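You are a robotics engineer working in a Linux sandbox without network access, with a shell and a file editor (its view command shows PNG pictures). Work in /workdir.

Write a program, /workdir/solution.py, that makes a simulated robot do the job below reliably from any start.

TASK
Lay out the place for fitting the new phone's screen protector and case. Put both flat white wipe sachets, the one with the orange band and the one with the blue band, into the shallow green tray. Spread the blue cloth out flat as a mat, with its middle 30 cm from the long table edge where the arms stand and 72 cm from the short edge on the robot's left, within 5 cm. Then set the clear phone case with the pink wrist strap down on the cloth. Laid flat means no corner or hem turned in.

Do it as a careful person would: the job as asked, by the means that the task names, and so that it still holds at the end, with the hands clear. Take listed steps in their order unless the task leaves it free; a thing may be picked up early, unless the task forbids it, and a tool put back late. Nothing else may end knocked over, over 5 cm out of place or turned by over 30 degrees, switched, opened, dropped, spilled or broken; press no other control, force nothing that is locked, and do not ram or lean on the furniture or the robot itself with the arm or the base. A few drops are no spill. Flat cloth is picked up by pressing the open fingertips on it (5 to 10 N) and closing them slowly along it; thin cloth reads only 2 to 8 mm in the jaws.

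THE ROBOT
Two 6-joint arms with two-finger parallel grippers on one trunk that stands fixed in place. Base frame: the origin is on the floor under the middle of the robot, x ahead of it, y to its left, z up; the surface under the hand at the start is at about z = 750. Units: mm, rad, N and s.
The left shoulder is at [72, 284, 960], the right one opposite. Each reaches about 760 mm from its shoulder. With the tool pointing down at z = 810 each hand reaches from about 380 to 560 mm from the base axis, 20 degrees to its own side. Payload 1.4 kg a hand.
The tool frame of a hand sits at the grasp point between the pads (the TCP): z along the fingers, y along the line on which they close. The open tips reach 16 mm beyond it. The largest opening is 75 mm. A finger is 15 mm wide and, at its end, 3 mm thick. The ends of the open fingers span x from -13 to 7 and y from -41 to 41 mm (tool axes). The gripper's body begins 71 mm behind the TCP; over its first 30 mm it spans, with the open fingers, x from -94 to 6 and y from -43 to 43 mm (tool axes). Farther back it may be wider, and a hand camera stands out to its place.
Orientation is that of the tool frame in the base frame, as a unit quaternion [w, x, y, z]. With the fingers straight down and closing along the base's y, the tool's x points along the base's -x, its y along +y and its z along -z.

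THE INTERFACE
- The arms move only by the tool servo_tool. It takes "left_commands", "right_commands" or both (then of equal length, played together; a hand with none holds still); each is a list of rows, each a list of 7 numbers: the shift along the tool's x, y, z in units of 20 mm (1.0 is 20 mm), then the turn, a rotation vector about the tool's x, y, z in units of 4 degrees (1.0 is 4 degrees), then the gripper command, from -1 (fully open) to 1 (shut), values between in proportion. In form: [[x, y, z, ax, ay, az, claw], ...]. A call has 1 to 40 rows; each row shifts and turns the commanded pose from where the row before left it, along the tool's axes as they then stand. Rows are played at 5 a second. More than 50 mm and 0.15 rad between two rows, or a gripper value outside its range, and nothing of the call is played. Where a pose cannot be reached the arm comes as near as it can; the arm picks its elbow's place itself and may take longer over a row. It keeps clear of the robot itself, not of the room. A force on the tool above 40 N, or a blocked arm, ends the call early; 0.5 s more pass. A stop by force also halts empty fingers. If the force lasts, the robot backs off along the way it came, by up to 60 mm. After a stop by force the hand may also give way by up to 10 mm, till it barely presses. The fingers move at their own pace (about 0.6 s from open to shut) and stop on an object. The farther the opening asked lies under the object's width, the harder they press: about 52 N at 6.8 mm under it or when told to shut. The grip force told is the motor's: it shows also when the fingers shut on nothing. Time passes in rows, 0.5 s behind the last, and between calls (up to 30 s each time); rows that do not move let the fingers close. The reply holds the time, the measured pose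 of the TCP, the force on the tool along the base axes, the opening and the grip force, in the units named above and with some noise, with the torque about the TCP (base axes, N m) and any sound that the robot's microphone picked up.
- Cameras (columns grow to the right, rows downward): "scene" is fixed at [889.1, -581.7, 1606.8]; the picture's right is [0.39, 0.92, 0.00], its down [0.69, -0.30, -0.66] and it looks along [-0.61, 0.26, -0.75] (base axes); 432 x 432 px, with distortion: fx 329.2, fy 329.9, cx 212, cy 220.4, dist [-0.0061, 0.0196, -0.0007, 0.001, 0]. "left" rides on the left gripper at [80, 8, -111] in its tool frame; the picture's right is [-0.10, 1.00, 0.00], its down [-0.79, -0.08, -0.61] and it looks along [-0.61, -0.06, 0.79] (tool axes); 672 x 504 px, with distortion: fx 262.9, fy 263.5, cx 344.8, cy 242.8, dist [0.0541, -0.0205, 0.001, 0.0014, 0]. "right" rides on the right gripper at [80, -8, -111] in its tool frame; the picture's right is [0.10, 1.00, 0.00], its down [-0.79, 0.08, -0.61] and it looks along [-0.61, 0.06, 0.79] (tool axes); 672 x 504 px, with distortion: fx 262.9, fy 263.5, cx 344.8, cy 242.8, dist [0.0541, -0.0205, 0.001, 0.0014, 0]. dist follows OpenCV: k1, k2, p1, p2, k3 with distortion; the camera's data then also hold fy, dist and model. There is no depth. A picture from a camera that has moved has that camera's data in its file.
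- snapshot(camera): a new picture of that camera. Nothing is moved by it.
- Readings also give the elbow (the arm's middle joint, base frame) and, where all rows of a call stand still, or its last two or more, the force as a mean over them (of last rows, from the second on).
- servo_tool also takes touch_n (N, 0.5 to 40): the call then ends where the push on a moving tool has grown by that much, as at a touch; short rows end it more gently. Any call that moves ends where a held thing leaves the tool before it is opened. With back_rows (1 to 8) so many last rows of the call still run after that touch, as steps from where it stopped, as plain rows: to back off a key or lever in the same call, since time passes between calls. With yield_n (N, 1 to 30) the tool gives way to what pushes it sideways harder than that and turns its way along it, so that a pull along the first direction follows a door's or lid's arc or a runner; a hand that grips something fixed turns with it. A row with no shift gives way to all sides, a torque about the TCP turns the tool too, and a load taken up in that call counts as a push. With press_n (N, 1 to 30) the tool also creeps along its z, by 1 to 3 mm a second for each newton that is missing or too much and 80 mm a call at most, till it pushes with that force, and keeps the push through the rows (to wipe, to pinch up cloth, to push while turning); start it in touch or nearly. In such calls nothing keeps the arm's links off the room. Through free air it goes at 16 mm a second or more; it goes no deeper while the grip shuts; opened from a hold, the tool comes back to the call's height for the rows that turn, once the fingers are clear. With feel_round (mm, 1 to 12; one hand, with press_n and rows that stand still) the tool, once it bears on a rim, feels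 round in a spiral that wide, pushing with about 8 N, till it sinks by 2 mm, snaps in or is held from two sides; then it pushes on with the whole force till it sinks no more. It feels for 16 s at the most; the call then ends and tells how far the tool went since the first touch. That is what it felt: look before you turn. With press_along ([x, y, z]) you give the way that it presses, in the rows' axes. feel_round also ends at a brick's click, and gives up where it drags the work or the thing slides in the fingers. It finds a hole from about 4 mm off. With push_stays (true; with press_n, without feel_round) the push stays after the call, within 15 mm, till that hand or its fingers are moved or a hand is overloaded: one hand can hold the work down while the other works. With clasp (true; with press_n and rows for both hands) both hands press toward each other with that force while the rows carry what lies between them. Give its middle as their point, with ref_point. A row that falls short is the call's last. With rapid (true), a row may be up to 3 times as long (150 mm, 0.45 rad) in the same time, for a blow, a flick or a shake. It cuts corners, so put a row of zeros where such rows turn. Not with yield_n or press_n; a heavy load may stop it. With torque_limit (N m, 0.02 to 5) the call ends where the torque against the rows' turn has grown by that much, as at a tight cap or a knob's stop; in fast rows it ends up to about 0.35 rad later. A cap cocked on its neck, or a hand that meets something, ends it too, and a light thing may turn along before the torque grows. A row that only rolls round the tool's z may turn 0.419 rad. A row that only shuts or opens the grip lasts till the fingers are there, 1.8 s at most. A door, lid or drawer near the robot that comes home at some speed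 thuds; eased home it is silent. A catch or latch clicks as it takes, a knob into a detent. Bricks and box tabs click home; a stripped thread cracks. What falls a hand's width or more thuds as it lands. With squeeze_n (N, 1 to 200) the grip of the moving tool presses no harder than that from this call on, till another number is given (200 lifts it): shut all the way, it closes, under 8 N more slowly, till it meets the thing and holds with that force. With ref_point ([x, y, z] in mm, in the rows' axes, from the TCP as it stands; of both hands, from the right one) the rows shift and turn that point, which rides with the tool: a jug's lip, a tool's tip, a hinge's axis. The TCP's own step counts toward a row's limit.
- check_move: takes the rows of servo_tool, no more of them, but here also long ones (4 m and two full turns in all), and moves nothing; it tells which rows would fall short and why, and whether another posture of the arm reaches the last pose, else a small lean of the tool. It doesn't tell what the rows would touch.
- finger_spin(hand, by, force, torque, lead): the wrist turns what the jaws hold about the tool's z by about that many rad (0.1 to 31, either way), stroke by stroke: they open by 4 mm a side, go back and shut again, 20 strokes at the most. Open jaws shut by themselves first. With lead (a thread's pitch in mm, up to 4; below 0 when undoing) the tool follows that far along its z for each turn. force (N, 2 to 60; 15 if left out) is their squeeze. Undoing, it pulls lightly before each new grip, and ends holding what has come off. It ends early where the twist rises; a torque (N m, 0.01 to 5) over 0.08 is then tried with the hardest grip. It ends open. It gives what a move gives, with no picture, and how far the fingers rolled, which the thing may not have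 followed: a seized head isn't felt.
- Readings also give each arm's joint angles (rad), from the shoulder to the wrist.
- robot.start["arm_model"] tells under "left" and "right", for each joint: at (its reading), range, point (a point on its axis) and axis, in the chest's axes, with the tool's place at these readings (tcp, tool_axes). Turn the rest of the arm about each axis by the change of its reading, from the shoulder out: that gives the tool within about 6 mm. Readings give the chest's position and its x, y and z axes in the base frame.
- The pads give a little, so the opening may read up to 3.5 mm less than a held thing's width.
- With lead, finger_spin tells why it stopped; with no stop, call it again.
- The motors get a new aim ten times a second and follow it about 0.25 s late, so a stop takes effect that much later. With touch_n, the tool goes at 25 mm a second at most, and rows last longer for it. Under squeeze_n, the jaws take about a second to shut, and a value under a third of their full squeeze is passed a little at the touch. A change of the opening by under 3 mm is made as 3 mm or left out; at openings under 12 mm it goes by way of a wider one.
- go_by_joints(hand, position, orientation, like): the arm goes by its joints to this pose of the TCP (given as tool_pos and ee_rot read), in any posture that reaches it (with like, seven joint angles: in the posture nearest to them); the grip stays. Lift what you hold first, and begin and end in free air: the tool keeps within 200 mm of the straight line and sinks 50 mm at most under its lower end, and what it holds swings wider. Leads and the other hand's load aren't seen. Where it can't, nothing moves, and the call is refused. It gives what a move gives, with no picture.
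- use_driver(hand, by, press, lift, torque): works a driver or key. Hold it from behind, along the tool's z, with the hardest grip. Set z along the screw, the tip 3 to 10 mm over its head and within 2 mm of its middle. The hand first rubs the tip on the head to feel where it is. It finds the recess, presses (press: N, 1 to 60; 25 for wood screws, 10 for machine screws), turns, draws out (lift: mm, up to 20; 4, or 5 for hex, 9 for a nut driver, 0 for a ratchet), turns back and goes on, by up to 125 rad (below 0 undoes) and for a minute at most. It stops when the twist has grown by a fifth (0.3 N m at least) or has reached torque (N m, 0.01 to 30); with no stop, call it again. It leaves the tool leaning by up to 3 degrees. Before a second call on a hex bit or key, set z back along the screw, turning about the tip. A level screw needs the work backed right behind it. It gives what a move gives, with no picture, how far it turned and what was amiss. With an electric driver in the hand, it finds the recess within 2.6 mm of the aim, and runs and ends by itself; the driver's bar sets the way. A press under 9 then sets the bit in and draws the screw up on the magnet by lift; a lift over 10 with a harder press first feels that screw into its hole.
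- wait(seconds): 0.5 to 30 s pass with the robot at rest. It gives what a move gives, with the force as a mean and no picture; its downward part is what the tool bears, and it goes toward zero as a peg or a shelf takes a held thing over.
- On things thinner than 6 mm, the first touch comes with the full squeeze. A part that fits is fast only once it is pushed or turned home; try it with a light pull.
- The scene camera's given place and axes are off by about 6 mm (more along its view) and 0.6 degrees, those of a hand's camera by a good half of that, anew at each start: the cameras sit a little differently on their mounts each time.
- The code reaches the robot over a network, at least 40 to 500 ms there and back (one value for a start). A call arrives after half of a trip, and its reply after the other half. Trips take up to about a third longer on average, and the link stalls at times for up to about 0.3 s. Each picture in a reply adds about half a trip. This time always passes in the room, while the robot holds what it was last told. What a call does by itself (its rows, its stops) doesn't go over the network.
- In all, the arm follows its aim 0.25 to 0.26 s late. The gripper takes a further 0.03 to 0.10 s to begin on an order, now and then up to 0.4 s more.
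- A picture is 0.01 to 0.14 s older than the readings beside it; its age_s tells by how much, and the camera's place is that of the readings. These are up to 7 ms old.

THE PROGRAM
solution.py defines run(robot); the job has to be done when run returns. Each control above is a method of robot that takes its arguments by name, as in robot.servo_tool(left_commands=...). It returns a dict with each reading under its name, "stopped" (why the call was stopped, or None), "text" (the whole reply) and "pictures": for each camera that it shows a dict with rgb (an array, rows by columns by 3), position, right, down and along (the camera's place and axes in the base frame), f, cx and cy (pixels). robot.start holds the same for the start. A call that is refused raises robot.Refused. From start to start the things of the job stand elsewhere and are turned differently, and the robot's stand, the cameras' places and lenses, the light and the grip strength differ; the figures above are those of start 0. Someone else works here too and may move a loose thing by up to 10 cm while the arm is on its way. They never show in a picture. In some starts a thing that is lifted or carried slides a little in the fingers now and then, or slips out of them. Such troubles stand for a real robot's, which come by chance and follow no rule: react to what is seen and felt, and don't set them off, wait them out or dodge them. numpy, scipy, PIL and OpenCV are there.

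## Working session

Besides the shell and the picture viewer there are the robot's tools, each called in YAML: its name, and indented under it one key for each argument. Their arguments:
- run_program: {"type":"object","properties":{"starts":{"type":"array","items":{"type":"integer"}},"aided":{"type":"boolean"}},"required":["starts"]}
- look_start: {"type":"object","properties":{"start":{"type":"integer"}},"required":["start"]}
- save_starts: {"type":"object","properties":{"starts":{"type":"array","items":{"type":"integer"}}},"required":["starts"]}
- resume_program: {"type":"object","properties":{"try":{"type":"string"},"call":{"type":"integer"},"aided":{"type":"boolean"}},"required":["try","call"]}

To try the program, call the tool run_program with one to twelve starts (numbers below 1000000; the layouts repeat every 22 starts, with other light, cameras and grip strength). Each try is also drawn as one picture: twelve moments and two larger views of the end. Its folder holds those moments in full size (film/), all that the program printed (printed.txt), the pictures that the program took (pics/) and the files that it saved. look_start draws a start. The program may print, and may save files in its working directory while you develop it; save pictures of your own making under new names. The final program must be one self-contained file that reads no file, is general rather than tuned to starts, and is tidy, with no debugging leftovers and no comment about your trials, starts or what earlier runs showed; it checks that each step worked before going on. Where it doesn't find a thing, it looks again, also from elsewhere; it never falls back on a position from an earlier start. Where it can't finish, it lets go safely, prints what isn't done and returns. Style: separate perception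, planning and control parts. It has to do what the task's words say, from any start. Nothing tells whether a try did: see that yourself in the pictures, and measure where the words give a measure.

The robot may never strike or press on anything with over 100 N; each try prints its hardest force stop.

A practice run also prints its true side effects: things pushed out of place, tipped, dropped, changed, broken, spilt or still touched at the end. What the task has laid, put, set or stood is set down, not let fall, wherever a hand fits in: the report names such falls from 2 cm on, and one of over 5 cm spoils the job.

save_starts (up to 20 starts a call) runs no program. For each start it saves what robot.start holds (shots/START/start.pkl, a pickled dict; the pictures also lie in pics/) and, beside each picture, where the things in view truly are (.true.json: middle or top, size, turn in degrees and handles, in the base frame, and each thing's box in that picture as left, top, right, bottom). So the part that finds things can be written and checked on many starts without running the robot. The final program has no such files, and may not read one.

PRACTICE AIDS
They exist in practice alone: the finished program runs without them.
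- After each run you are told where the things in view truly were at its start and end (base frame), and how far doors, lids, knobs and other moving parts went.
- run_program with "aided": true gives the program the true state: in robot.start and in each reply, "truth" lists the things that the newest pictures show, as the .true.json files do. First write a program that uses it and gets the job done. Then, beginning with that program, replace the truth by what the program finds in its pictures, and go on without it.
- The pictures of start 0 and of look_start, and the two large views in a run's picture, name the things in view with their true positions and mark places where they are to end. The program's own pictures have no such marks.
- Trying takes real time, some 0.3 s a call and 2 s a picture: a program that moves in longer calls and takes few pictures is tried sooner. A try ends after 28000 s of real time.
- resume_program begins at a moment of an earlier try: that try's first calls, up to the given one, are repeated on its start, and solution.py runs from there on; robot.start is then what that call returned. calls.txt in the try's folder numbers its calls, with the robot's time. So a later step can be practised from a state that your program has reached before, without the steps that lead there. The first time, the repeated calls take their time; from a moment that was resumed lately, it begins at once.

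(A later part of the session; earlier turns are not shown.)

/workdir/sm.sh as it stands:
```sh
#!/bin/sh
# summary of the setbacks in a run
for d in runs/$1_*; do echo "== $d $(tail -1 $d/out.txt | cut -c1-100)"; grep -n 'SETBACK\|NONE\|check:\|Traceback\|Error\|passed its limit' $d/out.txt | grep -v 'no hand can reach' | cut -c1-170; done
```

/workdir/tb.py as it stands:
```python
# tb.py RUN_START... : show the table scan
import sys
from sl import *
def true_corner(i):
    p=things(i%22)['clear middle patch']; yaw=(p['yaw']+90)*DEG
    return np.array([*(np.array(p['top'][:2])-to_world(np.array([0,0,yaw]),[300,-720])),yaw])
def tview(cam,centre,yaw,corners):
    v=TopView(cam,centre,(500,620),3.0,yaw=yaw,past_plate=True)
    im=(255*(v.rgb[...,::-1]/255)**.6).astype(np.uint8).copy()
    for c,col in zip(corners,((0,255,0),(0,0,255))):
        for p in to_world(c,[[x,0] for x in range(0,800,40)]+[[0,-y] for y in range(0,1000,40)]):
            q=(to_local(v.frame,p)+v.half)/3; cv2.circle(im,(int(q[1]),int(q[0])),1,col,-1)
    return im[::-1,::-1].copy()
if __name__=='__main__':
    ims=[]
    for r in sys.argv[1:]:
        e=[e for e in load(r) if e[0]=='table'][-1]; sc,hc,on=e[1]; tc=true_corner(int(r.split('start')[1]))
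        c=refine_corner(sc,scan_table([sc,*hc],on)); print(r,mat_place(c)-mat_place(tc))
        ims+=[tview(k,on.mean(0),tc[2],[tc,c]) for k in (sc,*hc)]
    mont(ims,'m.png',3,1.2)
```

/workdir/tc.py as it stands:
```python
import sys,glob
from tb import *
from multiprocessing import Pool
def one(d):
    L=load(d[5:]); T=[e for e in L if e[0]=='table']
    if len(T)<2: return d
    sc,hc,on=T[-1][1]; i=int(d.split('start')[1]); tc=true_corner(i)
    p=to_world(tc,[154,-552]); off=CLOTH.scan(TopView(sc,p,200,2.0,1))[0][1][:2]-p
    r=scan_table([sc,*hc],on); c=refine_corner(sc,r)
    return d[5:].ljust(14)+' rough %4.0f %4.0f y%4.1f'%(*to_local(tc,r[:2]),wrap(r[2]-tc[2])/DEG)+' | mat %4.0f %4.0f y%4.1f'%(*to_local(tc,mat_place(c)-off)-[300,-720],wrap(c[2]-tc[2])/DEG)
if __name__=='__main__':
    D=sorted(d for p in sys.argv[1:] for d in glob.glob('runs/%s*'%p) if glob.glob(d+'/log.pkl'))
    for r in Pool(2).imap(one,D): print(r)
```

```bash
cd /workdir; sh sm.sh 024; python tc.py 024
```

```text
== runs/024_start0 The job is done.
77: 94  see cloth NONE guess (176 -252 45)
78:!!! SETBACK 94 the cloth is not where it was expected
== runs/024_start101 The job is done.
== runs/024_start4 The job is done.
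== runs/024_start43 The job is done.
== runs/024_start53 Not done: the cloth flat at its place; the case on the cloth
15:  check: left hand would fall short: row 7 (row 7: the arm would meet the robot's body; short by 40.0 mm and 0.0 rad; another posture of the arm reaches the la
16:  check: left hand would fall short: row 7 (row 7: the arm would meet the robot's body; short by 40.0 mm and 0.0 rad; another posture of the arm reaches the la
71:  check: right hand would fall short: row 2, 3, 4, 5, 6 (row 2: the arm would meet the robot's body; short by 19.0 mm and 0.052 rad; another posture of the arm
72:  check: right hand would fall short: row 2, 3, 4, 5 (row 2: the arm would meet the robot's body; short by 19.0 mm and 0.052 rad; no clear posture reaches the 
76:  check: right hand would fall short: row 1, 2, 3, 4, 5, 6 (row 1: the arm would meet the robot's body; short by 5.0 mm and 0.122 rad; another posture of the a
77:  check: right hand would fall short: row 1, 2, 3, 4, 5 (row 1: the arm would meet the robot's body; short by 5.0 mm and 0.122 rad; no clear posture reaches th
78:  check: right hand would fall short: row 2, 3, 4 (row 2: the arm would meet the robot's body; short by 32.0 mm and 0.0 rad; another posture of the arm reaches
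79:  check: right hand would fall short: row 2, 3 (row 2: the arm would meet the robot's body; short by 32.0 mm and 0.0 rad; no clear posture reaches the last pos
80:  check: right hand would fall short: row 1, 2, 3, 4, 5, 6, 7, 8, 9, 10, 11, 12, 13 (row 1: the arm would meet the robot's body; short by 3.0 mm and 0.175 rad;
81:  check: right hand would fall short: row 1, 2, 3, 4, 5, 6 (row 1: the arm would meet the robot's body; short by 3.0 mm and 0.175 rad; another posture of the a
85:  check: right hand would fall short: row 2, 3, 4, 5 (row 2: the arm would meet the robot's body; short by 22.0 mm and 0.052 rad; another posture of the arm re
86:  check: right hand would fall short: row 2, 3, 4, 5 (row 2: the arm would meet the robot's body; short by 22.0 mm and 0.052 rad; another posture of the arm re
90:  check: right hand would fall short: row 2, 3, 4 (row 2: the arm would meet the robot's body; short by 28.0 mm and 0.0 rad; another posture of the arm reaches
91:  check: right hand would fall short: row 1, 2, 3, 4, 5 (row 1: the arm would meet the robot's body; short by 3.0 mm and 0.192 rad; another posture of the arm 
92:  check: right hand would fall short: row 1, 2, 3, 4, 5 (row 1: the arm would meet the robot's body; short by 3.0 mm and 0.192 rad; another posture of the arm 
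95:108  see cloth NONE guess (137 -295 50)
96:!!! SETBACK 108 the cloth is not where it was expected
104:  check: right hand would fall short: row 1, 2, 3, 4 (row 1: the arm would meet the robot's body; short by 15.0 mm and 0.017 rad; another posture of the arm re
105:  check: right hand would fall short: row 1, 2, 3 (row 1: the arm would meet the robot's body; short by 15.0 mm and 0.017 rad; no clear posture reaches the las
106:  check: right hand would fall short: row 1, 2, 3, 4, 5 (row 1: the arm would meet the robot's body; short by 8.0 mm and 0.227 rad; another posture of the arm 
107:  check: right hand would fall short: row 1, 2, 3, 4, 5 (row 1: the arm would meet the robot's body; short by 8.0 mm and 0.227 rad; another posture of the arm 
108:  check: right hand would fall short: row 1, 2, 3, 4, 5 (row 1: the arm would meet the robot's body; short by 4.0 mm and 0.122 rad; another posture of the arm 
109:  check: right hand would fall short: row 1, 2, 3, 4, 5 (row 1: the arm would meet the robot's body; short by 4.0 mm and 0.122 rad; no clear posture reaches th
113:  check: right hand would fall short: row 2, 3, 4, 5 (row 2: the arm would meet the robot's body; short by 27.0 mm and 0.07 rad; another posture of the arm rea
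114:  check: right hand would fall short: row 2, 3, 4, 5 (row 2: the arm would meet the robot's body; short by 27.0 mm and 0.07 rad; no clear posture reaches the l
119:134  see cloth NONE guess (137 -283 45)
120:!!! SETBACK 134 the cloth is not where it was expected
128:  check: right hand would fall short: row 3, 4, 5, 6 (row 3: the arm would meet the robot's body; short by 7.0 mm and 0.105 rad; another posture of the arm rea
129:  check: right hand would fall short: row 3, 4, 5, 6 (row 3: the arm would meet the robot's body; short by 7.0 mm and 0.105 rad; no clear posture reaches the l
133:  check: right hand would fall short: row 1, 2, 3, 4 (row 1: the arm would meet the robot's body; short by 8.0 mm and 0.017 rad; another posture of the arm rea
134:  check: right hand would fall short: row 1, 2, 3, 4, 5, 6, 7, 8, 9, 10, 11, 12 (row 1: the arm would meet the robot's body; short by 5.0 mm and 0.227 rad; ano
135:  check: right hand would fall short: row 1, 2, 3, 4, 5 (row 1: the arm would meet the robot's body; short by 5.0 mm and 0.227 rad; no clear posture reaches th
136:  check: right hand would fall short: row 1, 2, 3, 4, 5 (row 1: the arm would meet the robot's body; short by 8.0 mm and 0.017 rad; another posture of the arm 
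137:  check: right hand would fall short: row 1, 2, 3 (row 1: the arm would meet the robot's body; short by 8.0 mm and 0.017 rad; no clear posture reaches the last
138:  check: right hand would fall short: row 1, 2, 3, 4, 5, 6, 7, 8, 9, 10, 11, 12, 13 (row 1: the arm would meet the robot's body; short by 3.0 mm and 0.297 rad;
139:  check: right hand would fall short: row 1, 2, 3, 4, 5, 6 (row 1: the arm would meet the robot's body; short by 3.0 mm and 0.297 rad; another posture of the a
143:  check: right hand would fall short: row 2, 3, 4, 5 (row 2: the arm would meet the robot's body; short by 31.0 mm and 0.07 rad; another posture of the arm rea
144:  check: right hand would fall short: row 2, 3, 4, 5 (row 2: the arm would meet the robot's body; short by 31.0 mm and 0.07 rad; no clear posture reaches the l
145:  check: right hand would fall short: row 2, 3, 4, 5 (row 2: the arm would meet the robot's body; short by 4.0 mm and 0.017 rad; another posture of the arm rea
146:  check: right hand would fall short: row 2, 3, 4, 5 (row 2: the arm would meet the robot's body; short by 4.0 mm and 0.017 rad; no clear posture reaches the l
151:169  see cloth NONE guess (138 -286 45)
152:!!! SETBACK 169 the cloth is not where it was expected
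== runs/024_start92 The job is done.
024_start0     rough    9  -12 y 1.0 | mat    3    4 y 0.2
024_start101   rough    3    1 y-1.0 | mat  -10   -5 y-1.6
024_start4     rough   -6  -19 y 3.0 | mat    5   -9 y 0.0
024_start43    rough    4  -13 y 1.0 | mat   10  -15 y 0.0
024_start53    rough   17   16 y-3.0 | mat   -5    8 y-0.4
024_start92    rough   -9   -4 y 1.0 | mat    6    1 y 0.1
```

```bash
cd /workdir && ls && wc -l src/* && cat build.sh && grep -v '^ *[0-9]* [lr] ' runs/024_start53/out.txt | cut -c1-200 | head -120
```

```text
__pycache__
boxfit.py
build.sh
calib.py
core.py
cp.py
dbg.py
dev.py
dr.py
ed.py
ev1.py
ev2.py
ev3.py
ev4.py
ev5.py
ev6.py
ev7.py
fine.py
fit.py
jl.py
kin.py
lay.py
lib.py
m.png
m1.png
m2.png
mont.py
o1.txt
o2.txt
p.py
pics
pl1.py
pl2.py
pl3.py
runs
shots
show.py
sl.py
sm.sh
sol.py
solution.py
src
st.py
start0
tb.py
tc.py
truth.py
tv.py
v2.py
v3.py
wrapper.py
ws.py
   95 src/a_head.py
  296 src/b_see.py
  162 src/c_fit.py
  271 src/d_plan.py
  195 src/e_control.py
  347 src/f_job.py
 1366 total
cat src/[a-z]_*.py > sol.py
    find tray (438 -50 130)
    find cloth (134 -302 45)
    find case (601 -146 -175)
  6  see tray (455 -30 127) e[-4.5 -0.1 -3. ] 0.86/0.88 guess (438 -50 130)
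  9  see tray (458 -41 126) e[-3.4  1.1 -0.2] 0.99/1.00 guess (438 -50 130)
 12  see tray (450 -31 126) e[-4.5 -0.4 -2.9] 0.80/0.80 guess (438 -50 130)
    find tray (438 -50 130)
    survey {'orange band': '(226 -32 120)', 'e blue band': '(307 -116 -45)', 'tray': '(458 -30 130)', 'cloth': '(154 -282 45)', 'case': '(619 -125 -180)'} corner (441 225 -45) mat [ 138.7 -494.1] shif
  check: left hand would fall short: row 7 (row 7: the arm would meet the robot's body; short by 40.0 mm and 0.0 rad; another posture of the arm reaches the la
  check: left hand would fall short: row 7 (row 7: the arm would meet the robot's body; short by 40.0 mm and 0.0 rad; another posture of the arm reaches the la
    chose right (226 -32 h0 y120 p22.0 s0.0) (428 -54 h4 y-50 p22.0 s0.0)
 20  see orange band (207 -15 115) e[-3.2  0.8 -6.8] 1.00/1.00 guess (226 -32 120)
    chose right (207 -15 h0 y25 p-24.0 s0.0) (428 -54 h4 y-50 p-12.0 s0.0)
 24  see orange band (207 -31 114) e[-5.2  1.6  3.1] 0.97/1.00 guess (207 -15 115)
    chose right (207 -30 h0 y24 p-24.0 s0.0) (428 -54 h4 y-50 p-12.0 s0.0)
 28  see orange band (210 -29 113) e[-4.4  1.1  6.1] 0.91/1.00 guess (207 -31 114)
 38  see tray (443 -34 126) e[-2.6  1.3  2.3] 0.58/0.59 guess (458 -30 130)
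 49  see tray (450 -29 127) e[-4.6  0.3 -4.5] 0.97/1.00 guess (443 -34 126)
 49  see orange band (420 -53 37) e[-4.8  1.3 -4.5] 0.97/1.00 guess (420 -51 37)
    chose left (307 -116 h0 y-45 p12.0 s0.0) (480 -5 h4 y-53 p12.0 s0.0)
 54  see e blue band (295 -129 -44) e[ 0.3 -3.5 -2.7] 1.00/1.00 guess (307 -116 -45)
    chose left (294 -128 h0 y-44 p12.0 s0.0) (480 -5 h4 y-53 p12.0 s0.0)
 58  see e blue band (294 -129 -44) e[ 0.3 -3.3 -2.6] 1.00/1.00 guess (295 -129 -44)
 67  see tray (441 -41 127) e[ 2.  -1.3 -1.8] 0.71/0.71 guess (450 -29 127)
 79  see tray (456 -27 127) e[-4.6  0.1 -4.6] 0.97/1.00 guess (441 -41 127)
 79  see orange band (425 -52 37) e[-5.1  1.1 -3.4] 0.97/1.00 guess (425 -51 37)
 79  see e blue band (480 -5 -53) e[ -4.1  -0.3 -11.1] 1.00/1.00 guess (486 -4 -53)
  check: right hand would fall short: row 2, 3, 4, 5, 6 (row 2: the arm would meet the robot's body; short by 19.0 mm and 0.052 rad; another posture of the arm
  check: right hand would fall short: row 2, 3, 4, 5 (row 2: the arm would meet the robot's body; short by 19.0 mm and 0.052 rad; no clear posture reaches the 
    chose right (196 -282 h0 y-30 p-15.0 s0.0) (225 -378 h0 y-30 p-15.0 s0.0) (181 -494 h0 y-30 p-15.0 s0.0)
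 87  see cloth (136 -288 45) e[-2.   1.6 -4.9] 0.00/0.00 guess (154 -282 45)
  check: right hand would fall short: row 1, 2, 3, 4, 5, 6 (row 1: the arm would meet the robot's body; short by 5.0 mm and 0.122 rad; another posture of the a
  check: right hand would fall short: row 1, 2, 3, 4, 5 (row 1: the arm would meet the robot's body; short by 5.0 mm and 0.122 rad; no clear posture reaches th
  check: right hand would fall short: row 2, 3, 4 (row 2: the arm would meet the robot's body; short by 32.0 mm and 0.0 rad; another posture of the arm reaches
  check: right hand would fall short: row 2, 3 (row 2: the arm would meet the robot's body; short by 32.0 mm and 0.0 rad; no clear posture reaches the last pos
  check: right hand would fall short: row 1, 2, 3, 4, 5, 6, 7, 8, 9, 10, 11, 12, 13 (row 1: the arm would meet the robot's body; short by 3.0 mm and 0.175 rad;
  check: right hand would fall short: row 1, 2, 3, 4, 5, 6 (row 1: the arm would meet the robot's body; short by 3.0 mm and 0.175 rad; another posture of the a
!!! SETBACK 93 no hand can reach it
Setback: no hand can reach it
  check: right hand would fall short: row 2, 3, 4, 5 (row 2: the arm would meet the robot's body; short by 22.0 mm and 0.052 rad; another posture of the arm re
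  check: right hand would fall short: row 2, 3, 4, 5 (row 2: the arm would meet the robot's body; short by 22.0 mm and 0.052 rad; another posture of the arm re
    chose right (193 -304 h0 y-30 p-15.0 s0.0) (227 -393 h0 y-30 p-15.0 s0.0) (196 -509 h0 y-30 p-15.0 s0.0)
101  see cloth (137 -295 50) e[-1.7  1.6 -4.6] 0.00/0.00 guess (136 -288 45)
  check: right hand would fall short: row 2, 3, 4 (row 2: the arm would meet the robot's body; short by 28.0 mm and 0.0 rad; another posture of the arm reaches
  check: right hand would fall short: row 1, 2, 3, 4, 5 (row 1: the arm would meet the robot's body; short by 3.0 mm and 0.192 rad; another posture of the arm 
  check: right hand would fall short: row 1, 2, 3, 4, 5 (row 1: the arm would meet the robot's body; short by 3.0 mm and 0.192 rad; another posture of the arm 
    chose right (196 -305 h0 y-30 p-15.0 s0.0) (227 -393 h0 y-30 p-15.0 s0.0) (197 -504 h0 y-30 p-15.0 s0.0)
108  see cloth NONE guess (137 -295 50)
!!! SETBACK 108 the cloth is not where it was expected
Setback: the cloth is not where it was expected
    find cloth (154 -282 45)
    chose right (196 -282 h0 y0 p-15.0 s0.0) (225 -378 h0 y0 p-15.0 s0.0) (181 -494 h0 y0 p-15.0 s0.0)
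116  see cloth (136 -284 45) e[-2.5  1.5 -4.1] 0.00/0.00 guess (154 -282 45)
  check: right hand would fall short: row 1, 2, 3, 4 (row 1: the arm would meet the robot's body; short by 15.0 mm and 0.017 rad; another posture of the arm re
  check: right hand would fall short: row 1, 2, 3 (row 1: the arm would meet the robot's body; short by 15.0 mm and 0.017 rad; no clear posture reaches the las
  check: right hand would fall short: row 1, 2, 3, 4, 5 (row 1: the arm would meet the robot's body; short by 8.0 mm and 0.227 rad; another posture of the arm 
  check: right hand would fall short: row 1, 2, 3, 4, 5 (row 1: the arm would meet the robot's body; short by 8.0 mm and 0.227 rad; another posture of the arm 
  check: right hand would fall short: row 1, 2, 3, 4, 5 (row 1: the arm would meet the robot's body; short by 4.0 mm and 0.122 rad; another posture of the arm 
  check: right hand would fall short: row 1, 2, 3, 4, 5 (row 1: the arm would meet the robot's body; short by 4.0 mm and 0.122 rad; no clear posture reaches th
!!! SETBACK 122 no hand can reach it
Setback: no hand can reach it
  check: right hand would fall short: row 2, 3, 4, 5 (row 2: the arm would meet the robot's body; short by 27.0 mm and 0.07 rad; another posture of the arm rea
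  check: right hand would fall short: row 2, 3, 4, 5 (row 2: the arm would meet the robot's body; short by 27.0 mm and 0.07 rad; no clear posture reaches the l
    chose right (193 -300 h0 y30 p-15.0 s0.0) (228 -391 h0 y30 p-15.0 s0.0) (196 -509 h0 y30 p-15.0 s0.0)
130  see cloth (137 -283 45) e[-2.9  1.5 -3.7] 0.00/0.00 guess (136 -284 45)
134  see cloth NONE guess (137 -283 45)
!!! SETBACK 134 the cloth is not where it was expected
Setback: the cloth is not where it was expected
    find cloth (186 -242 50)
    chose right (228 -238 h0 y-60 p-15.0 s0.0) (299 -380 h0 y-60 p-15.0 s0.0) (180 -490 h0 y-60 p-15.0 s0.0)
142  see cloth (136 -280 45) e[-2.4  1.3 -7.7] 0.00/0.00 guess (186 -242 50)
  check: right hand would fall short: row 3, 4, 5, 6 (row 3: the arm would meet the robot's body; short by 7.0 mm and 0.105 rad; another posture of the arm rea
  check: right hand would fall short: row 3, 4, 5, 6 (row 3: the arm would meet the robot's body; short by 7.0 mm and 0.105 rad; no clear posture reaches the l
    chose right (193 -296 h0 y-30 p-15.0 s0.0) (230 -388 h0 y-30 p-15.0 s0.0) (196 -509 h0 y-30 p-15.0 s0.0)
148  see cloth (133 -291 45) e[-1.8  1.6 -4.5] 0.00/0.00 guess (136 -280 45)
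  check: right hand would fall short: row 1, 2, 3, 4 (row 1: the arm would meet the robot's body; short by 8.0 mm and 0.017 rad; another posture of the arm rea
  check: right hand would fall short: row 1, 2, 3, 4, 5, 6, 7, 8, 9, 10, 11, 12 (row 1: the arm would meet the robot's body; short by 5.0 mm and 0.227 rad; ano
  check: right hand would fall short: row 1, 2, 3, 4, 5 (row 1: the arm would meet the robot's body; short by 5.0 mm and 0.227 rad; no clear posture reaches th
  check: right hand would fall short: row 1, 2, 3, 4, 5 (row 1: the arm would meet the robot's body; short by 8.0 mm and 0.017 rad; another posture of the arm 
  check: right hand would fall short: row 1, 2, 3 (row 1: the arm would meet the robot's body; short by 8.0 mm and 0.017 rad; no clear posture reaches the last
  check: right hand would fall short: row 1, 2, 3, 4, 5, 6, 7, 8, 9, 10, 11, 12, 13 (row 1: the arm would meet the robot's body; short by 3.0 mm and 0.297 rad;
  check: right hand would fall short: row 1, 2, 3, 4, 5, 6 (row 1: the arm would meet the robot's body; short by 3.0 mm and 0.297 rad; another posture of the a
!!! SETBACK 155 no hand can reach it
Setback: no hand can reach it
  check: right hand would fall short: row 2, 3, 4, 5 (row 2: the arm would meet the robot's body; short by 31.0 mm and 0.07 rad; another posture of the arm rea
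  check: right hand would fall short: row 2, 3, 4, 5 (row 2: the arm would meet the robot's body; short by 31.0 mm and 0.07 rad; no clear posture reaches the l
  check: right hand would fall short: row 2, 3, 4, 5 (row 2: the arm would meet the robot's body; short by 4.0 mm and 0.017 rad; another posture of the arm rea
  check: right hand would fall short: row 2, 3, 4, 5 (row 2: the arm would meet the robot's body; short by 4.0 mm and 0.017 rad; no clear posture reaches the l
    chose right (190 -306 h0 y30 p-15.0 s0.0) (225 -395 h0 y30 p-15.0 s0.0) (196 -509 h0 y30 p-15.0 s0.0)
165  see cloth (138 -286 45) e[-2.9  1.6 -3.8] 0.00/0.00 guess (133 -291 45)
169  see cloth NONE guess (138 -286 45)
!!! SETBACK 169 the cloth is not where it was expected
Setback: the cloth is not where it was expected
Not done: the cloth flat at its place; the case on the cloth
```

```bash
cd /workdir && cat sol.py | sed -n 1,520p
```

```text
"""Lay out the place for fitting a phone's screen protector and case.

Both wipe sachets go into the tray, the cloth is slid flat to its place on the
table, and the clear case is set down on the cloth.

The file has four parts: perception, planning, control and the job itself.
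Units are mm and rad in the robot's base frame. A flat thing's pose is (x, y, yaw).
A tool pose is (x, y, z) of the fingertips, the yaw, the fingers' lean forwards and their lean to the left.
"""
import contextlib
import copy
import functools
import itertools
from collections import namedtuple
from dataclasses import dataclass
from typing import Callable

import cv2
import numpy as np
from scipy.ndimage import gaussian_filter1d, map_coordinates, maximum_filter1d, minimum_filter1d
from scipy.optimize import least_squares
from scipy.spatial.transform import Rotation

TABLE_Z, TABLE_THICKNESS = 750.0, 22.0
MAT_FROM_LONG_EDGE = 300.0
MAT_FROM_LEFT_EDGE = 720.0

# Half sizes along a thing's own x and y. A sachet's band and the case's strap lie at +y.
SACHET_HALF = np.array([27.5, 25.0])
TRAY_HALF = np.array([48.5, 92.5])
CLOTH_HALF = np.array([76.5, 76.5])
CASE_HALF = np.array([39.5, 83.5])

# The plate that carries the arms overhangs the table: its low and high corner.
PLATE = np.array([[-80.0, -425.0, 795.0], [168.0, 425.0, 862.0]])
TIP = np.array([-3.0, 0.0, 16.0])       # midway between the fingertips, in the tool frame
DOWN = np.diag([-1.0, 1.0, -1.0])       # the tool frame with the fingers straight down
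OPEN = 75.0
DEG = np.pi / 180


def turn(vector):
    """Rotation matrix of a rotation vector."""
    return cv2.Rodrigues(np.asarray(vector, float))[0]


def turn_vector(matrix):
    return Rotation.from_matrix(matrix).as_rotvec()


def tool_rotation(tool):
    return Rotation.from_euler("ZXY", [tool[3], tool[5], -tool[4]]).as_matrix() @ DOWN


def tool_pose(tcp, rotation):
    yaw, left, backwards = Rotation.from_matrix(rotation @ DOWN).as_euler("ZXY")
    return np.array([*(tcp + rotation @ TIP), yaw, -backwards, left])


def at_height(tool, height):
    return np.array([tool[0], tool[1], TABLE_Z + height, *tool[3:]])


def heading(angle):
    return np.array([np.cos(angle), np.sin(angle)])


def bearing(vector):
    return np.arctan2(vector[1], vector[0])


def wrap(angle, period=2 * np.pi):
    return (angle + period / 2) % period - period / 2


def distance(a, b):
    return np.linalg.norm(np.asarray(a)[..., :2] - np.asarray(b)[..., :2], axis=-1)


def to_world(pose, points):
    c, s = heading(pose[2])
    return np.asarray(points, float) @ np.array([[c, s], [-s, c]]) + pose[:2]


def to_local(pose, points):
    c, s = heading(pose[2])
    return (np.asarray(points, float) - pose[:2]) @ np.array([[c, -s], [s, c]])


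def gap(pose, half, points):
    """Distance of points from a rectangle, negative inside it."""
    beyond = np.abs(to_local(pose, points)) - half
    return np.linalg.norm(np.maximum(beyond, 0), axis=-1) + np.minimum(beyond.max(-1), 0)


# ---------------------------------------------------------------- perception

EDGE_PIVOT = 250.0      # how far from the corner a rough estimate of the table's edges is best


def crosses_box(eye, points, box):
    """Whether the sight lines from points to the eye pass through a box."""
    rays = eye - points + 1e-6
    a, b = (box[0] - points) / rays, (box[1] - points) / rays
    enter, leave = np.minimum(a, b).max(-1), np.maximum(a, b).min(-1)
    return (enter < leave) & (enter < 1) & (leave > 0)


class Camera:
    """One picture and the camera that took it; hand is (TCP, rotation, opening, holding) if it rides on one."""

    def __init__(self, picture, hand=None):
        self.rgb = np.asarray(picture["rgb"], np.float32)
        self.position = np.array(picture["position"], float)
        axes = np.array([picture["right"], picture["down"], picture["along"]], float).T
        self.axes = Rotation.from_matrix(axes).as_matrix()
        self.focal = np.array([picture["f"], picture.get("fy", picture["f"])])
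        self.centre = np.array([picture["cx"], picture["cy"]])
        self.dist = np.array(picture.get("dist", np.zeros(5)), float)
        self.pivot, self.gripper = self.position, []
        if hand is not None:
            self.pivot, rotation, opening, holding = hand
            self.eye = (self.position - self.pivot) @ rotation
            self.tool_axes = rotation.T @ self.axes
            self.gripper = [np.array(box) for box in (
                [[-94, -50, -200], [14, 50, -68]],
                *[[[-35, -opening / 2, 6], [30, opening / 2, 21]]] * holding,
                *([[-12, s * (opening / 2 - 2), -71], [5, s * (opening / 2 + 6), 17]] for s in (-1, 1)),
                *([[-12, s * opening / 2, -71], [12, s * (opening / 2 + 20), -12]] for s in (-1, 1)))]

    def moved(self, rotation, pivot, shift):
        camera = copy.copy(self)
        camera.axes = rotation @ self.axes
        camera.position = pivot + rotation @ (self.position - pivot) + shift
        return camera

    def corrected(self, error):
        """The camera of a hand whose reading is off by (tilt about x, tilt about y, height)."""
        return self.moved(turn([error[0], error[1], 0]), self.pivot, [0, 0, error[2]])

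    def project(self, points):
        q = (points - self.position) @ self.axes
        depth = np.maximum(q[..., 2], 1.0)
        x, y = q[..., 0] / depth, q[..., 1] / depth
        r2 = x * x + y * y
        k1, k2, p1, p2, k3 = self.dist
        radial = 1 + r2 * (k1 + r2 * (k2 + r2 * k3))
        pixels = np.stack([x * radial + 2 * p1 * x * y + p2 * (r2 + 2 * x * x),
                           y * radial + p1 * (r2 + 2 * y * y) + 2 * p2 * x * y], -1)
        return np.where((r2 < 3.2)[..., None], pixels * self.focal + self.centre, -1e4)

    def sees(self, points, past_plate=False):
        """Which points lie in the picture, hidden neither by the gripper nor by the robot's plate."""
        pixels = self.project(points)
        seen = ((pixels > 2) & (pixels < np.array(self.rgb.shape[1::-1]) - 3)).all(-1)
        if self.gripper:
            in_tool = (points - self.position) @ self.axes @ self.tool_axes.T + self.eye
            for box in self.gripper:
                seen &= ~crosses_box(self.eye, in_tool, box)
        return seen if past_plate else seen & ~crosses_box(self.position, points, PLATE)


class TopView:
    """A picture redrawn as a map of the table: rows run along x, columns along y."""

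    def __init__(self, camera, centre, half, cell, height=0.0, yaw=0.0, past_plate=False):
        self.cell, self.frame = cell, np.array([centre[0], centre[1], yaw])
        self.half = np.broadcast_to(half, 2)
        steps = [np.arange(-h, h, cell) for h in self.half]
        self.xy = to_world(self.frame, np.stack(np.meshgrid(*steps, indexing="ij"), -1))
        points = np.dstack([self.xy, np.full(self.xy.shape[:2], TABLE_Z + height)])
        pixels = camera.project(points).astype(np.float32)
        self.seen = camera.sees(points, past_plate)
        smooth = cv2.GaussianBlur(camera.rgb, (0, 0), 0.6)
        self.rgb = cv2.remap(smooth, pixels[..., 0], pixels[..., 1], cv2.INTER_LINEAR)
        self.rgb[~self.seen] = 40

    def mean_over(self, values, region, reach, yaw):
        """For each cell, the mean of values over a region that is centred there and turned by yaw."""
        n = int(reach / self.cell) + 1
        steps = (np.arange(-2 * n - 1, 2 * n + 1) + 0.5) * self.cell / 2
        local = to_local(np.array([0, 0, yaw]), np.stack(np.meshgrid(steps, steps, indexing="ij"), -1))
        kernel = region(local[..., 0], local[..., 1]).astype(np.float32)
        kernel = cv2.resize(kernel, (2 * n + 1, 2 * n + 1), interpolation=cv2.INTER_AREA)
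        return cv2.filter2D(values, -1, kernel / kernel.sum(), borderType=cv2.BORDER_CONSTANT)

    def best_poses(self, score_at, yaws, count=3, apart=50.0):
        """The highest peaks of a score over places and yaws, as (score, pose)."""
        best = np.full(self.seen.shape, -np.inf)
        best_yaw = np.zeros(self.seen.shape)
        for yaw in yaws:
            score = score_at(yaw)
            best_yaw[score > best] = yaw
            best = np.maximum(best, score)
        found = []
        for _ in range(count):
            cell = np.unravel_index(best.argmax(), best.shape)
            found.append((best[cell], np.array([*self.xy[cell], best_yaw[cell]])))
            best[distance(self.xy, self.xy[cell]) < apart] = -np.inf
        return found


def logs(rgb):
    return np.moveaxis(np.log(np.maximum(rgb, 0) + 20), -1, 0)


def brightness(rgb):
    return np.log(rgb.max(-1) + 20)


def blueness(rgb):
    r, g, b = logs(rgb)
    return np.minimum(b - r, 3 * (b - g))


def orangeness(rgb):
    r, g, b = logs(rgb)
    return np.minimum(r - b, 3 * (r - g))


def greenness(rgb):
    r, g, b = logs(rgb)
    return np.minimum(g - r, 2 * (g - b) + 0.4 * (g - r) + 0.1)


def pinkness(rgb):
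    r, g, b = logs(rgb)
    return np.minimum(r + b - 2 * g, 2 * (r - g) + 0.05)


def band(half, inner, outer):
    """Region between two rectangles, given by how far they lie outside one of the half sizes."""
    def region(x, y):
        beyond = np.maximum(np.abs(x) - half[0], np.abs(y) - half[1])
        return (beyond > inner) & (beyond < outer)
    return region


def scan_sachet(view, colour):
    """A white field that stands out from the table, with a coloured band along one side."""
    light, tint = brightness(view.rgb), np.clip(colour(view.rgb), -0.1, 0.8)
    gaudy = np.ptp(logs(view.rgb), axis=0)
    around = band(SACHET_HALF, 5, 13)

    def field(x, y):
        return (np.abs(x) < 25) & (y > -23) & (y < 7)

    def stripe(x, y):
        return (np.abs(x) < 25) & (y > 12) & (y < 24)

    def beside(x, y):
        return around(x, y) & (y > 10)

    def score(yaw):
        def mean(values, region):
            return view.mean_over(values, region, 58, yaw)
        white = mean(light, field)
        tinted = mean(tint, stripe) - np.maximum(mean(tint, beside), 0) - np.maximum(1.5 * mean(gaudy, field) - 0.12, 0)
        stands_out = np.clip(white - mean(light, around), 0, 1) * np.clip(white - 4.3, 0, 0.6) / 0.6
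        return np.sqrt(np.clip(tinted, 0, None) * stands_out)
    return view.best_poses(score, np.arange(0, 360, 15) * DEG)


def scan_tray(view):
    """A green frame."""
    green = np.clip((greenness(view.rgb) - 0.08) / 0.3, 0, 1)

    def score(yaw):
        return (view.mean_over(green, band(TRAY_HALF, -9, 0), 125, yaw)
                - view.mean_over(green, band(TRAY_HALF, 5, 14), 125, yaw))
    return view.best_poses(score, np.arange(0, 180, 5) * DEG)


def scan_cloth(view):
    """A blue square that is bluer than what lies around it; hidden parts count for little."""
    blue = np.clip(blueness(view.rgb), 0.1, 0.45) * view.seen
    seen = view.seen.astype(np.float32)

    def score(yaw):
        def level(region):
            share = view.mean_over(seen, region, 130, yaw)
            return (view.mean_over(blue, region, 130, yaw) + 0.005) / (share + 0.05), share
        (whole, share), (hem, _) = level(band(CLOTH_HALF, -99, 0)), level(band(CLOTH_HALF, -14, -2))
        outside = level(band(CLOTH_HALF, 3, 15))[0]
        return ((whole + hem) / 2 - outside) / 0.35 * np.clip(share, 0, 1) ** 0.25
    return view.best_poses(score, np.arange(0, 90, 5) * DEG)


def scan_case(view):
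    """A thin pink outline, with the pink strap at one end."""
    pink = np.clip(pinkness(view.rgb), 0, 0.15) / 0.15
    strap = pink * np.clip(brightness(view.rgb) - 4.2, 0, 0.5) * 2

    def collar(x, y):
        return (np.hypot(x, y - CASE_HALF[1]) < 55) & (y > CASE_HALF[1] + 8)

    def score(yaw):
        def mean(values, region):
            return view.mean_over(values, region, 142, yaw)
        rim = mean(pink, band(CASE_HALF, -3.5, 3.5))
        flanks = np.maximum(mean(pink, band(CASE_HALF, -16, -8)), mean(pink, band(CASE_HALF, 8, 16)))
        return (rim - flanks) * (0.7 + np.minimum(3 * mean(strap, collar), 0.3))
    return view.best_poses(score, np.arange(0, 360, 5) * DEG)


def sheets(camera, centre):
    """The places round a centre where white paper or blue cloth covers the table."""
    view = TopView(camera, centre, 140, 4.0, 3.0)
    return view.xy[(view.rgb.min(-1) > 110) | (blueness(view.rgb) > 0.4)]


def edge_votes(view, table_yellow, expected):
    """Per cell, how much it looks like the table's long edge and like its left edge.

    The view's rows run away from the robot. The floor is yellower than the table and mostly lighter.
    """
    width = int(round(9 / view.cell))
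    r, g, b = np.moveaxis(cv2.blur(view.rgb, (2 * width + 1, 2 * width + 1)), -1, 0)
    plain = (np.abs(g - r) < 0.2 * g + 5) & (b - g < 0.2 * g + 5)
    usable = cv2.erode(plain.astype(np.uint8), np.ones((2 * width + 1,) * 2))
    usable &= cv2.erode(view.seen.astype(np.uint8), np.ones((4 * width + 1,) * 2), borderValue=0)
    floor = np.clip((g - b - table_yellow - 2) / 6, 0, 1) * np.clip((150 - g) / 30, 0, 1)
    votes = []
    for axis, outwards in ((0, -width), (1, width)):
        def step(values):
            return np.roll(values, -outwards, axis) - np.roll(values, outwards, axis)
        vote = np.clip(step(g - b) / 9, -0.5, 0.7) + np.clip(step(np.log(g + 20)) / 1.5, -0.1, 0.3)
        votes.append((vote - expected - 0.5 * np.roll(floor, 3 * outwards, axis)) * usable)
    return np.array(votes)


def corner_scores(cameras, centre, yaw, cell=7.0):
    """For each cell of a map turned by yaw, how well the table's two edges would fit if it were their corner."""
    votes = []
    for camera in cameras:
        view = TopView(camera, centre, (600, 700), cell, yaw=yaw, past_plate=True)
        if camera.gripper:      # at a flatter angle the table shines, and the foot of the wall comes into view
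            view.seen &= distance(view.xy, camera.position) < 1.3 * (camera.position[2] - TABLE_Z)
        r, g, b = view.rgb[view.seen & (distance(view.xy, centre) < 190)].T
        grey = np.abs(g - r) < 0.2 * g + 5
        weight, expected = (2.0, 0.1) if camera.gripper else (1.0, 0.0)
        votes.append(weight * edge_votes(view, np.percentile(np.append((g - b)[grey], 4), 75), expected))
    front, left = np.sum(votes, axis=0) * cell
    lengths = np.stack([np.cumsum(front, axis=1), np.cumsum(left[::-1], axis=0)[::-1]])
    return view, 500 * np.tanh(lengths / 500).sum(0)


def scan_table(cameras, on_table):
    """Roughly, the table's near left corner as a pose whose x points across the table."""
    found = []
    for yaw in np.arange(-70, 71, 2) * DEG:
        view, score = corner_scores(cameras, on_table.mean(0), yaw)
        corner, things = to_local(view.frame, view.xy), to_local(view.frame, on_table)
        margin = np.stack([things[:, 0].min() - corner[..., 0], corner[..., 1] - things[:, 1].max()])
        possible = (margin > 0).all(0) & (corner[..., 0] > to_local(view.frame, [0, 0])[0])
        score = np.where(possible, score - 0.4 * margin.sum(0), -np.inf)    # walls draw lines too, but farther out
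        found.append((score.max(), np.array([*view.xy.reshape(-1, 2)[score.argmax()], yaw])))
    return max(found, key=lambda pair: pair[0])[1]


def line_scores(camera, frame, height, slopes, offsets):
    """For lines close to a frame's x axis, in how many 45 mm pieces a sharp step in colour runs along them."""
    view = TopView(camera, to_world(frame, [450, 0]), (450, 105), 1.5, height, frame[2])
    pieces = np.sqrt(view.rgb).reshape(20, 30, -1, 3).mean(1)
    seen = minimum_filter1d(view.seen.reshape(20, 30, -1).all(1), 15, mode="constant")
    near, far = (np.roll(pieces, cells, 1) - np.roll(pieces, -cells, 1) for cells in (2, 6))
    step = np.linalg.norm(near - far / 3, axis=2)
    sharp = 3.8 * gaussian_filter1d(np.tanh(2 * step) * seen * (step >= maximum_filter1d(step, 5)), 1.5)
    piece = np.arange(20)
    beside = offsets[:, None] + slopes[:, None, None] * (45 * piece + 22.5 - EDGE_PIVOT)
    return map_coordinates(sharp, np.broadcast_arrays(piece, (beside + 105) / 1.5), order=1).sum(-1)


def refine_corner(camera, rough):
    """The table's corner from the two straight edges that a picture shows near a rough estimate."""
    slopes, offsets = np.arange(-4.5, 4.6, 0.1) * DEG, np.arange(-45.0, 46.0)
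    edges = []
    for frame, outwards in ((rough - [0, 0, np.pi / 2], -1), (rough, 1)):
        score = line_scores(camera, frame, 0, slopes, offsets)
        if outwards * to_local(frame, camera.position[:2])[1] > 0:      # the lower edge of the top shows as well
            score = 0.6 * (score + line_scores(camera, frame, -TABLE_THICKNESS, slopes, offsets))
        edges.append(score - (offsets / 20) ** 2)
    best = (np.max(edges, axis=2).sum(0) - (slopes / (3 * DEG)) ** 2).argmax()
    shift = offsets[np.argmax(edges, axis=2)[:, best]] - EDGE_PIVOT * slopes[best]
    return np.array([*to_world(rough, shift), rough[2] + slopes[best]])


def mat_place(corner):
    return to_world(corner, [MAT_FROM_LONG_EDGE, -MAT_FROM_LEFT_EDGE])


def outline(half, low, high, count=16, margin=0.1):
    """Points round a rectangle: x, y, outward normal, and the height of the silhouette
    where that side faces the camera and where it does not."""
    corners = half * np.array([[1, -1], [1, 1], [-1, 1], [-1, -1]])
    rows = []
    for a, b in zip(corners, np.roll(corners, -1, 0)):
        along = (b - a) / distance(a, b)
        rows += [[*(a + (b - a) * t), along[1], -along[0], low, high] for t in np.linspace(margin, 1 - margin, count)]
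    return np.array(rows)


def tray_outline():
    """The tray's long walls are cut down between the corners."""
    points = outline(TRAY_HALF, 0, 11.4, 24, 0.03)
    from_middle = np.abs(points[:, 1])
    points[from_middle < 28, 5] = 3.0
    return points[(from_middle < 28) | (from_middle > 70)]


def root_light(rgb):
    return np.sqrt(rgb.max(-1))


def root_green(rgb):
    return np.sqrt(rgb[..., 1]) - np.sqrt(rgb[..., 0])


def root_pink(rgb):
    return np.sqrt(rgb[..., 0]) - np.sqrt(rgb[..., 1])


@dataclass(eq=False)
class Kind:
    """How one of the job's things is searched for and then measured."""
    name: str
    half: np.ndarray
    scan: Callable              # searches a top view ...
    cell: float                 # ... with cells of this size,
    height: float               # drawn for this height over the table
    least: float                # the score from which a place is worth a closer look
    sure: float                 # the score from which a place counts without a fitted outline
    outline: np.ndarray = None  # what a stiff thing's fit follows, ...
    contrast: Callable = None   # ... in which picture channel,
    slack: float = None         # how far the real outline may be from it
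    trust: float = None         # and how well the fit shows the camera's tilt
    band: Callable = None       # the colour of a sachet's band


WET, DRY = (Kind(f"sachet with the {name} band", SACHET_HALF, functools.partial(scan_sachet, colour=colour),
                 3.0, 2.6, 0.1, np.inf, outline(SACHET_HALF, 0.5, 2.6), root_light, 0.7, 0.2 * DEG, colour)
            for name, colour in (("blue", blueness), ("orange", orangeness)))
TRAY = Kind("tray", TRAY_HALF, scan_tray, 4.0, 8.0, 0.25, 0.4, tray_outline(), root_green, 1.0, 0.3 * DEG)
CLOTH = Kind("cloth", CLOTH_HALF, scan_cloth, 4.0, 1.0, 0.2, 0.4)
CASE = Kind("case", CASE_HALF, scan_case, 3.0, 11.0, 0.12, 0.3,
            outline(CASE_HALF, 12, 12, 18, 0.15), root_pink, 1.5, 1.5 * DEG)
SACHETS = (DRY, WET)
KINDS = (*SACHETS, TRAY, CLOTH, CASE)

# A measured pose, the camera's error that goes with it and its covariance, and
# the shares of the outline that are in view and that were found.
Sighting = namedtuple("Sighting", "pose error covariance in_view found")


def place_outline(kind, pose, camera):
    """The outline's points and outward normals in the base frame."""
    points = to_world(pose, kind.outline[:, :2])
    normals = to_world(np.array([0, 0, pose[2]]), kind.outline[:, 2:4])
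    facing = ((camera.position[:2] - points) * normals).sum(1) > 0
    heights = np.where(facing, kind.outline[:, 4], kind.outline[:, 5])
    return np.c_[points, TABLE_Z + heights], np.c_[normals, np.zeros(len(normals))]


def find_edges(image, camera, points, normals, reach, line):
    """The strongest edge (or thin line) within reach of each outline point, searched across the outline.

    Returns its pixels, the direction across, the pixels per mm there and whether it is clear.
    """
    pixels = camera.project(points)
    along = camera.project(points + np.cross([0, 0, 1], normals)) - pixels
    across = along[:, ::-1] * [-1, 1] / (np.linalg.norm(along, axis=1, keepdims=True) + 1e-9)
    scale = ((camera.project(points + normals) - pixels) * across).sum(1)
    across, scale = across * np.sign(scale)[:, None], np.abs(scale)
    offsets = np.maximum(scale * reach, 1.5)[:, None] * np.linspace(-1, 1, 61)

    def sample(shift):
        at = pixels[:, None] + (offsets + shift)[..., None] * across[:, None]
        return map_coordinates(image, [at[..., 1], at[..., 0]], order=1, mode="nearest")
    flank = np.maximum(3 * scale, 2)[:, None]
    response = sample(0) - (sample(flank) + sample(-flank)) / 2 if line else sample(-0.75) - sample(0.75)
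    peak, strength = response.argmax(1), response.max(1)
    beside_peak = np.abs(offsets - offsets[np.arange(len(peak)), peak][:, None]) < 2
    weights = np.clip(response - 0.7 * strength[:, None], 0, None) * beside_peak + 1e-9
    edges = pixels + across * ((offsets * weights).sum(1) / weights.sum(1))[:, None]
    return edges, across, scale, (strength > 0.2) & (peak > 0) & (peak < 60)


def fit_outline(camera, kind, pose, error, spread, reaches):
    """Fit a thing's outline to the picture, together with the camera's error of tilt and height."""
    image = cv2.GaussianBlur(kind.contrast(camera.rgb), (0, 0), 0.8)
    state = prior = np.r_[pose, error]
    weights = np.r_[0.01, 0.01, 0.5, 0.7 * kind.slack ** 2 / np.array(spread)]
    for reach in np.array(reaches) + kind.slack:
        guess = camera.corrected(state[3:])
        points, normals = place_outline(kind, state[:3], guess)
        edges, across, scale, clear = find_edges(image, guess, points, normals, reach, kind is CASE)
        in_view = guess.sees(points)
        used = clear & in_view
        if used.sum() < 12:
            return None
        tolerance = np.maximum(kind.slack * scale[used], 0.8)
        outlying = max(0.5, reach / 4 / max(kind.slack, 1))

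        def offsets(trial):
            moved = camera.corrected(trial[3:])
            return ((moved.project(place_outline(kind, trial[:3], moved)[0]) - edges) * across).sum(1)[used] / tolerance

        def misfit(trial):
            off = offsets(trial) / outlying
            return np.r_[outlying * np.sign(off) * np.sqrt(np.log1p(off ** 2)), weights * (trial - prior)]
        best = least_squares(misfit, state, x_scale=[1, 1, 0.02, 0.01, 0.01, 1], max_nfev=15)
        state = best.x
    covariance = 0.25 * np.linalg.pinv(best.jac.T @ best.jac)[3:, 3:]
    return Sighting(state[:3], state[3:], covariance, in_view.mean(), (np.abs(offsets(state)) < 1).sum() / len(points))


def has_band(camera, kind, pose):
    """Whether the sachet at this pose bears the band of its kind."""
    view = TopView(camera, to_world(pose, [0, 17.5]), (24, 6), 1.5, kind.height, pose[2])
    return view.seen.mean() > 0.3 and np.percentile(kind.band(view.rgb)[view.seen], 70) > 0.12
```

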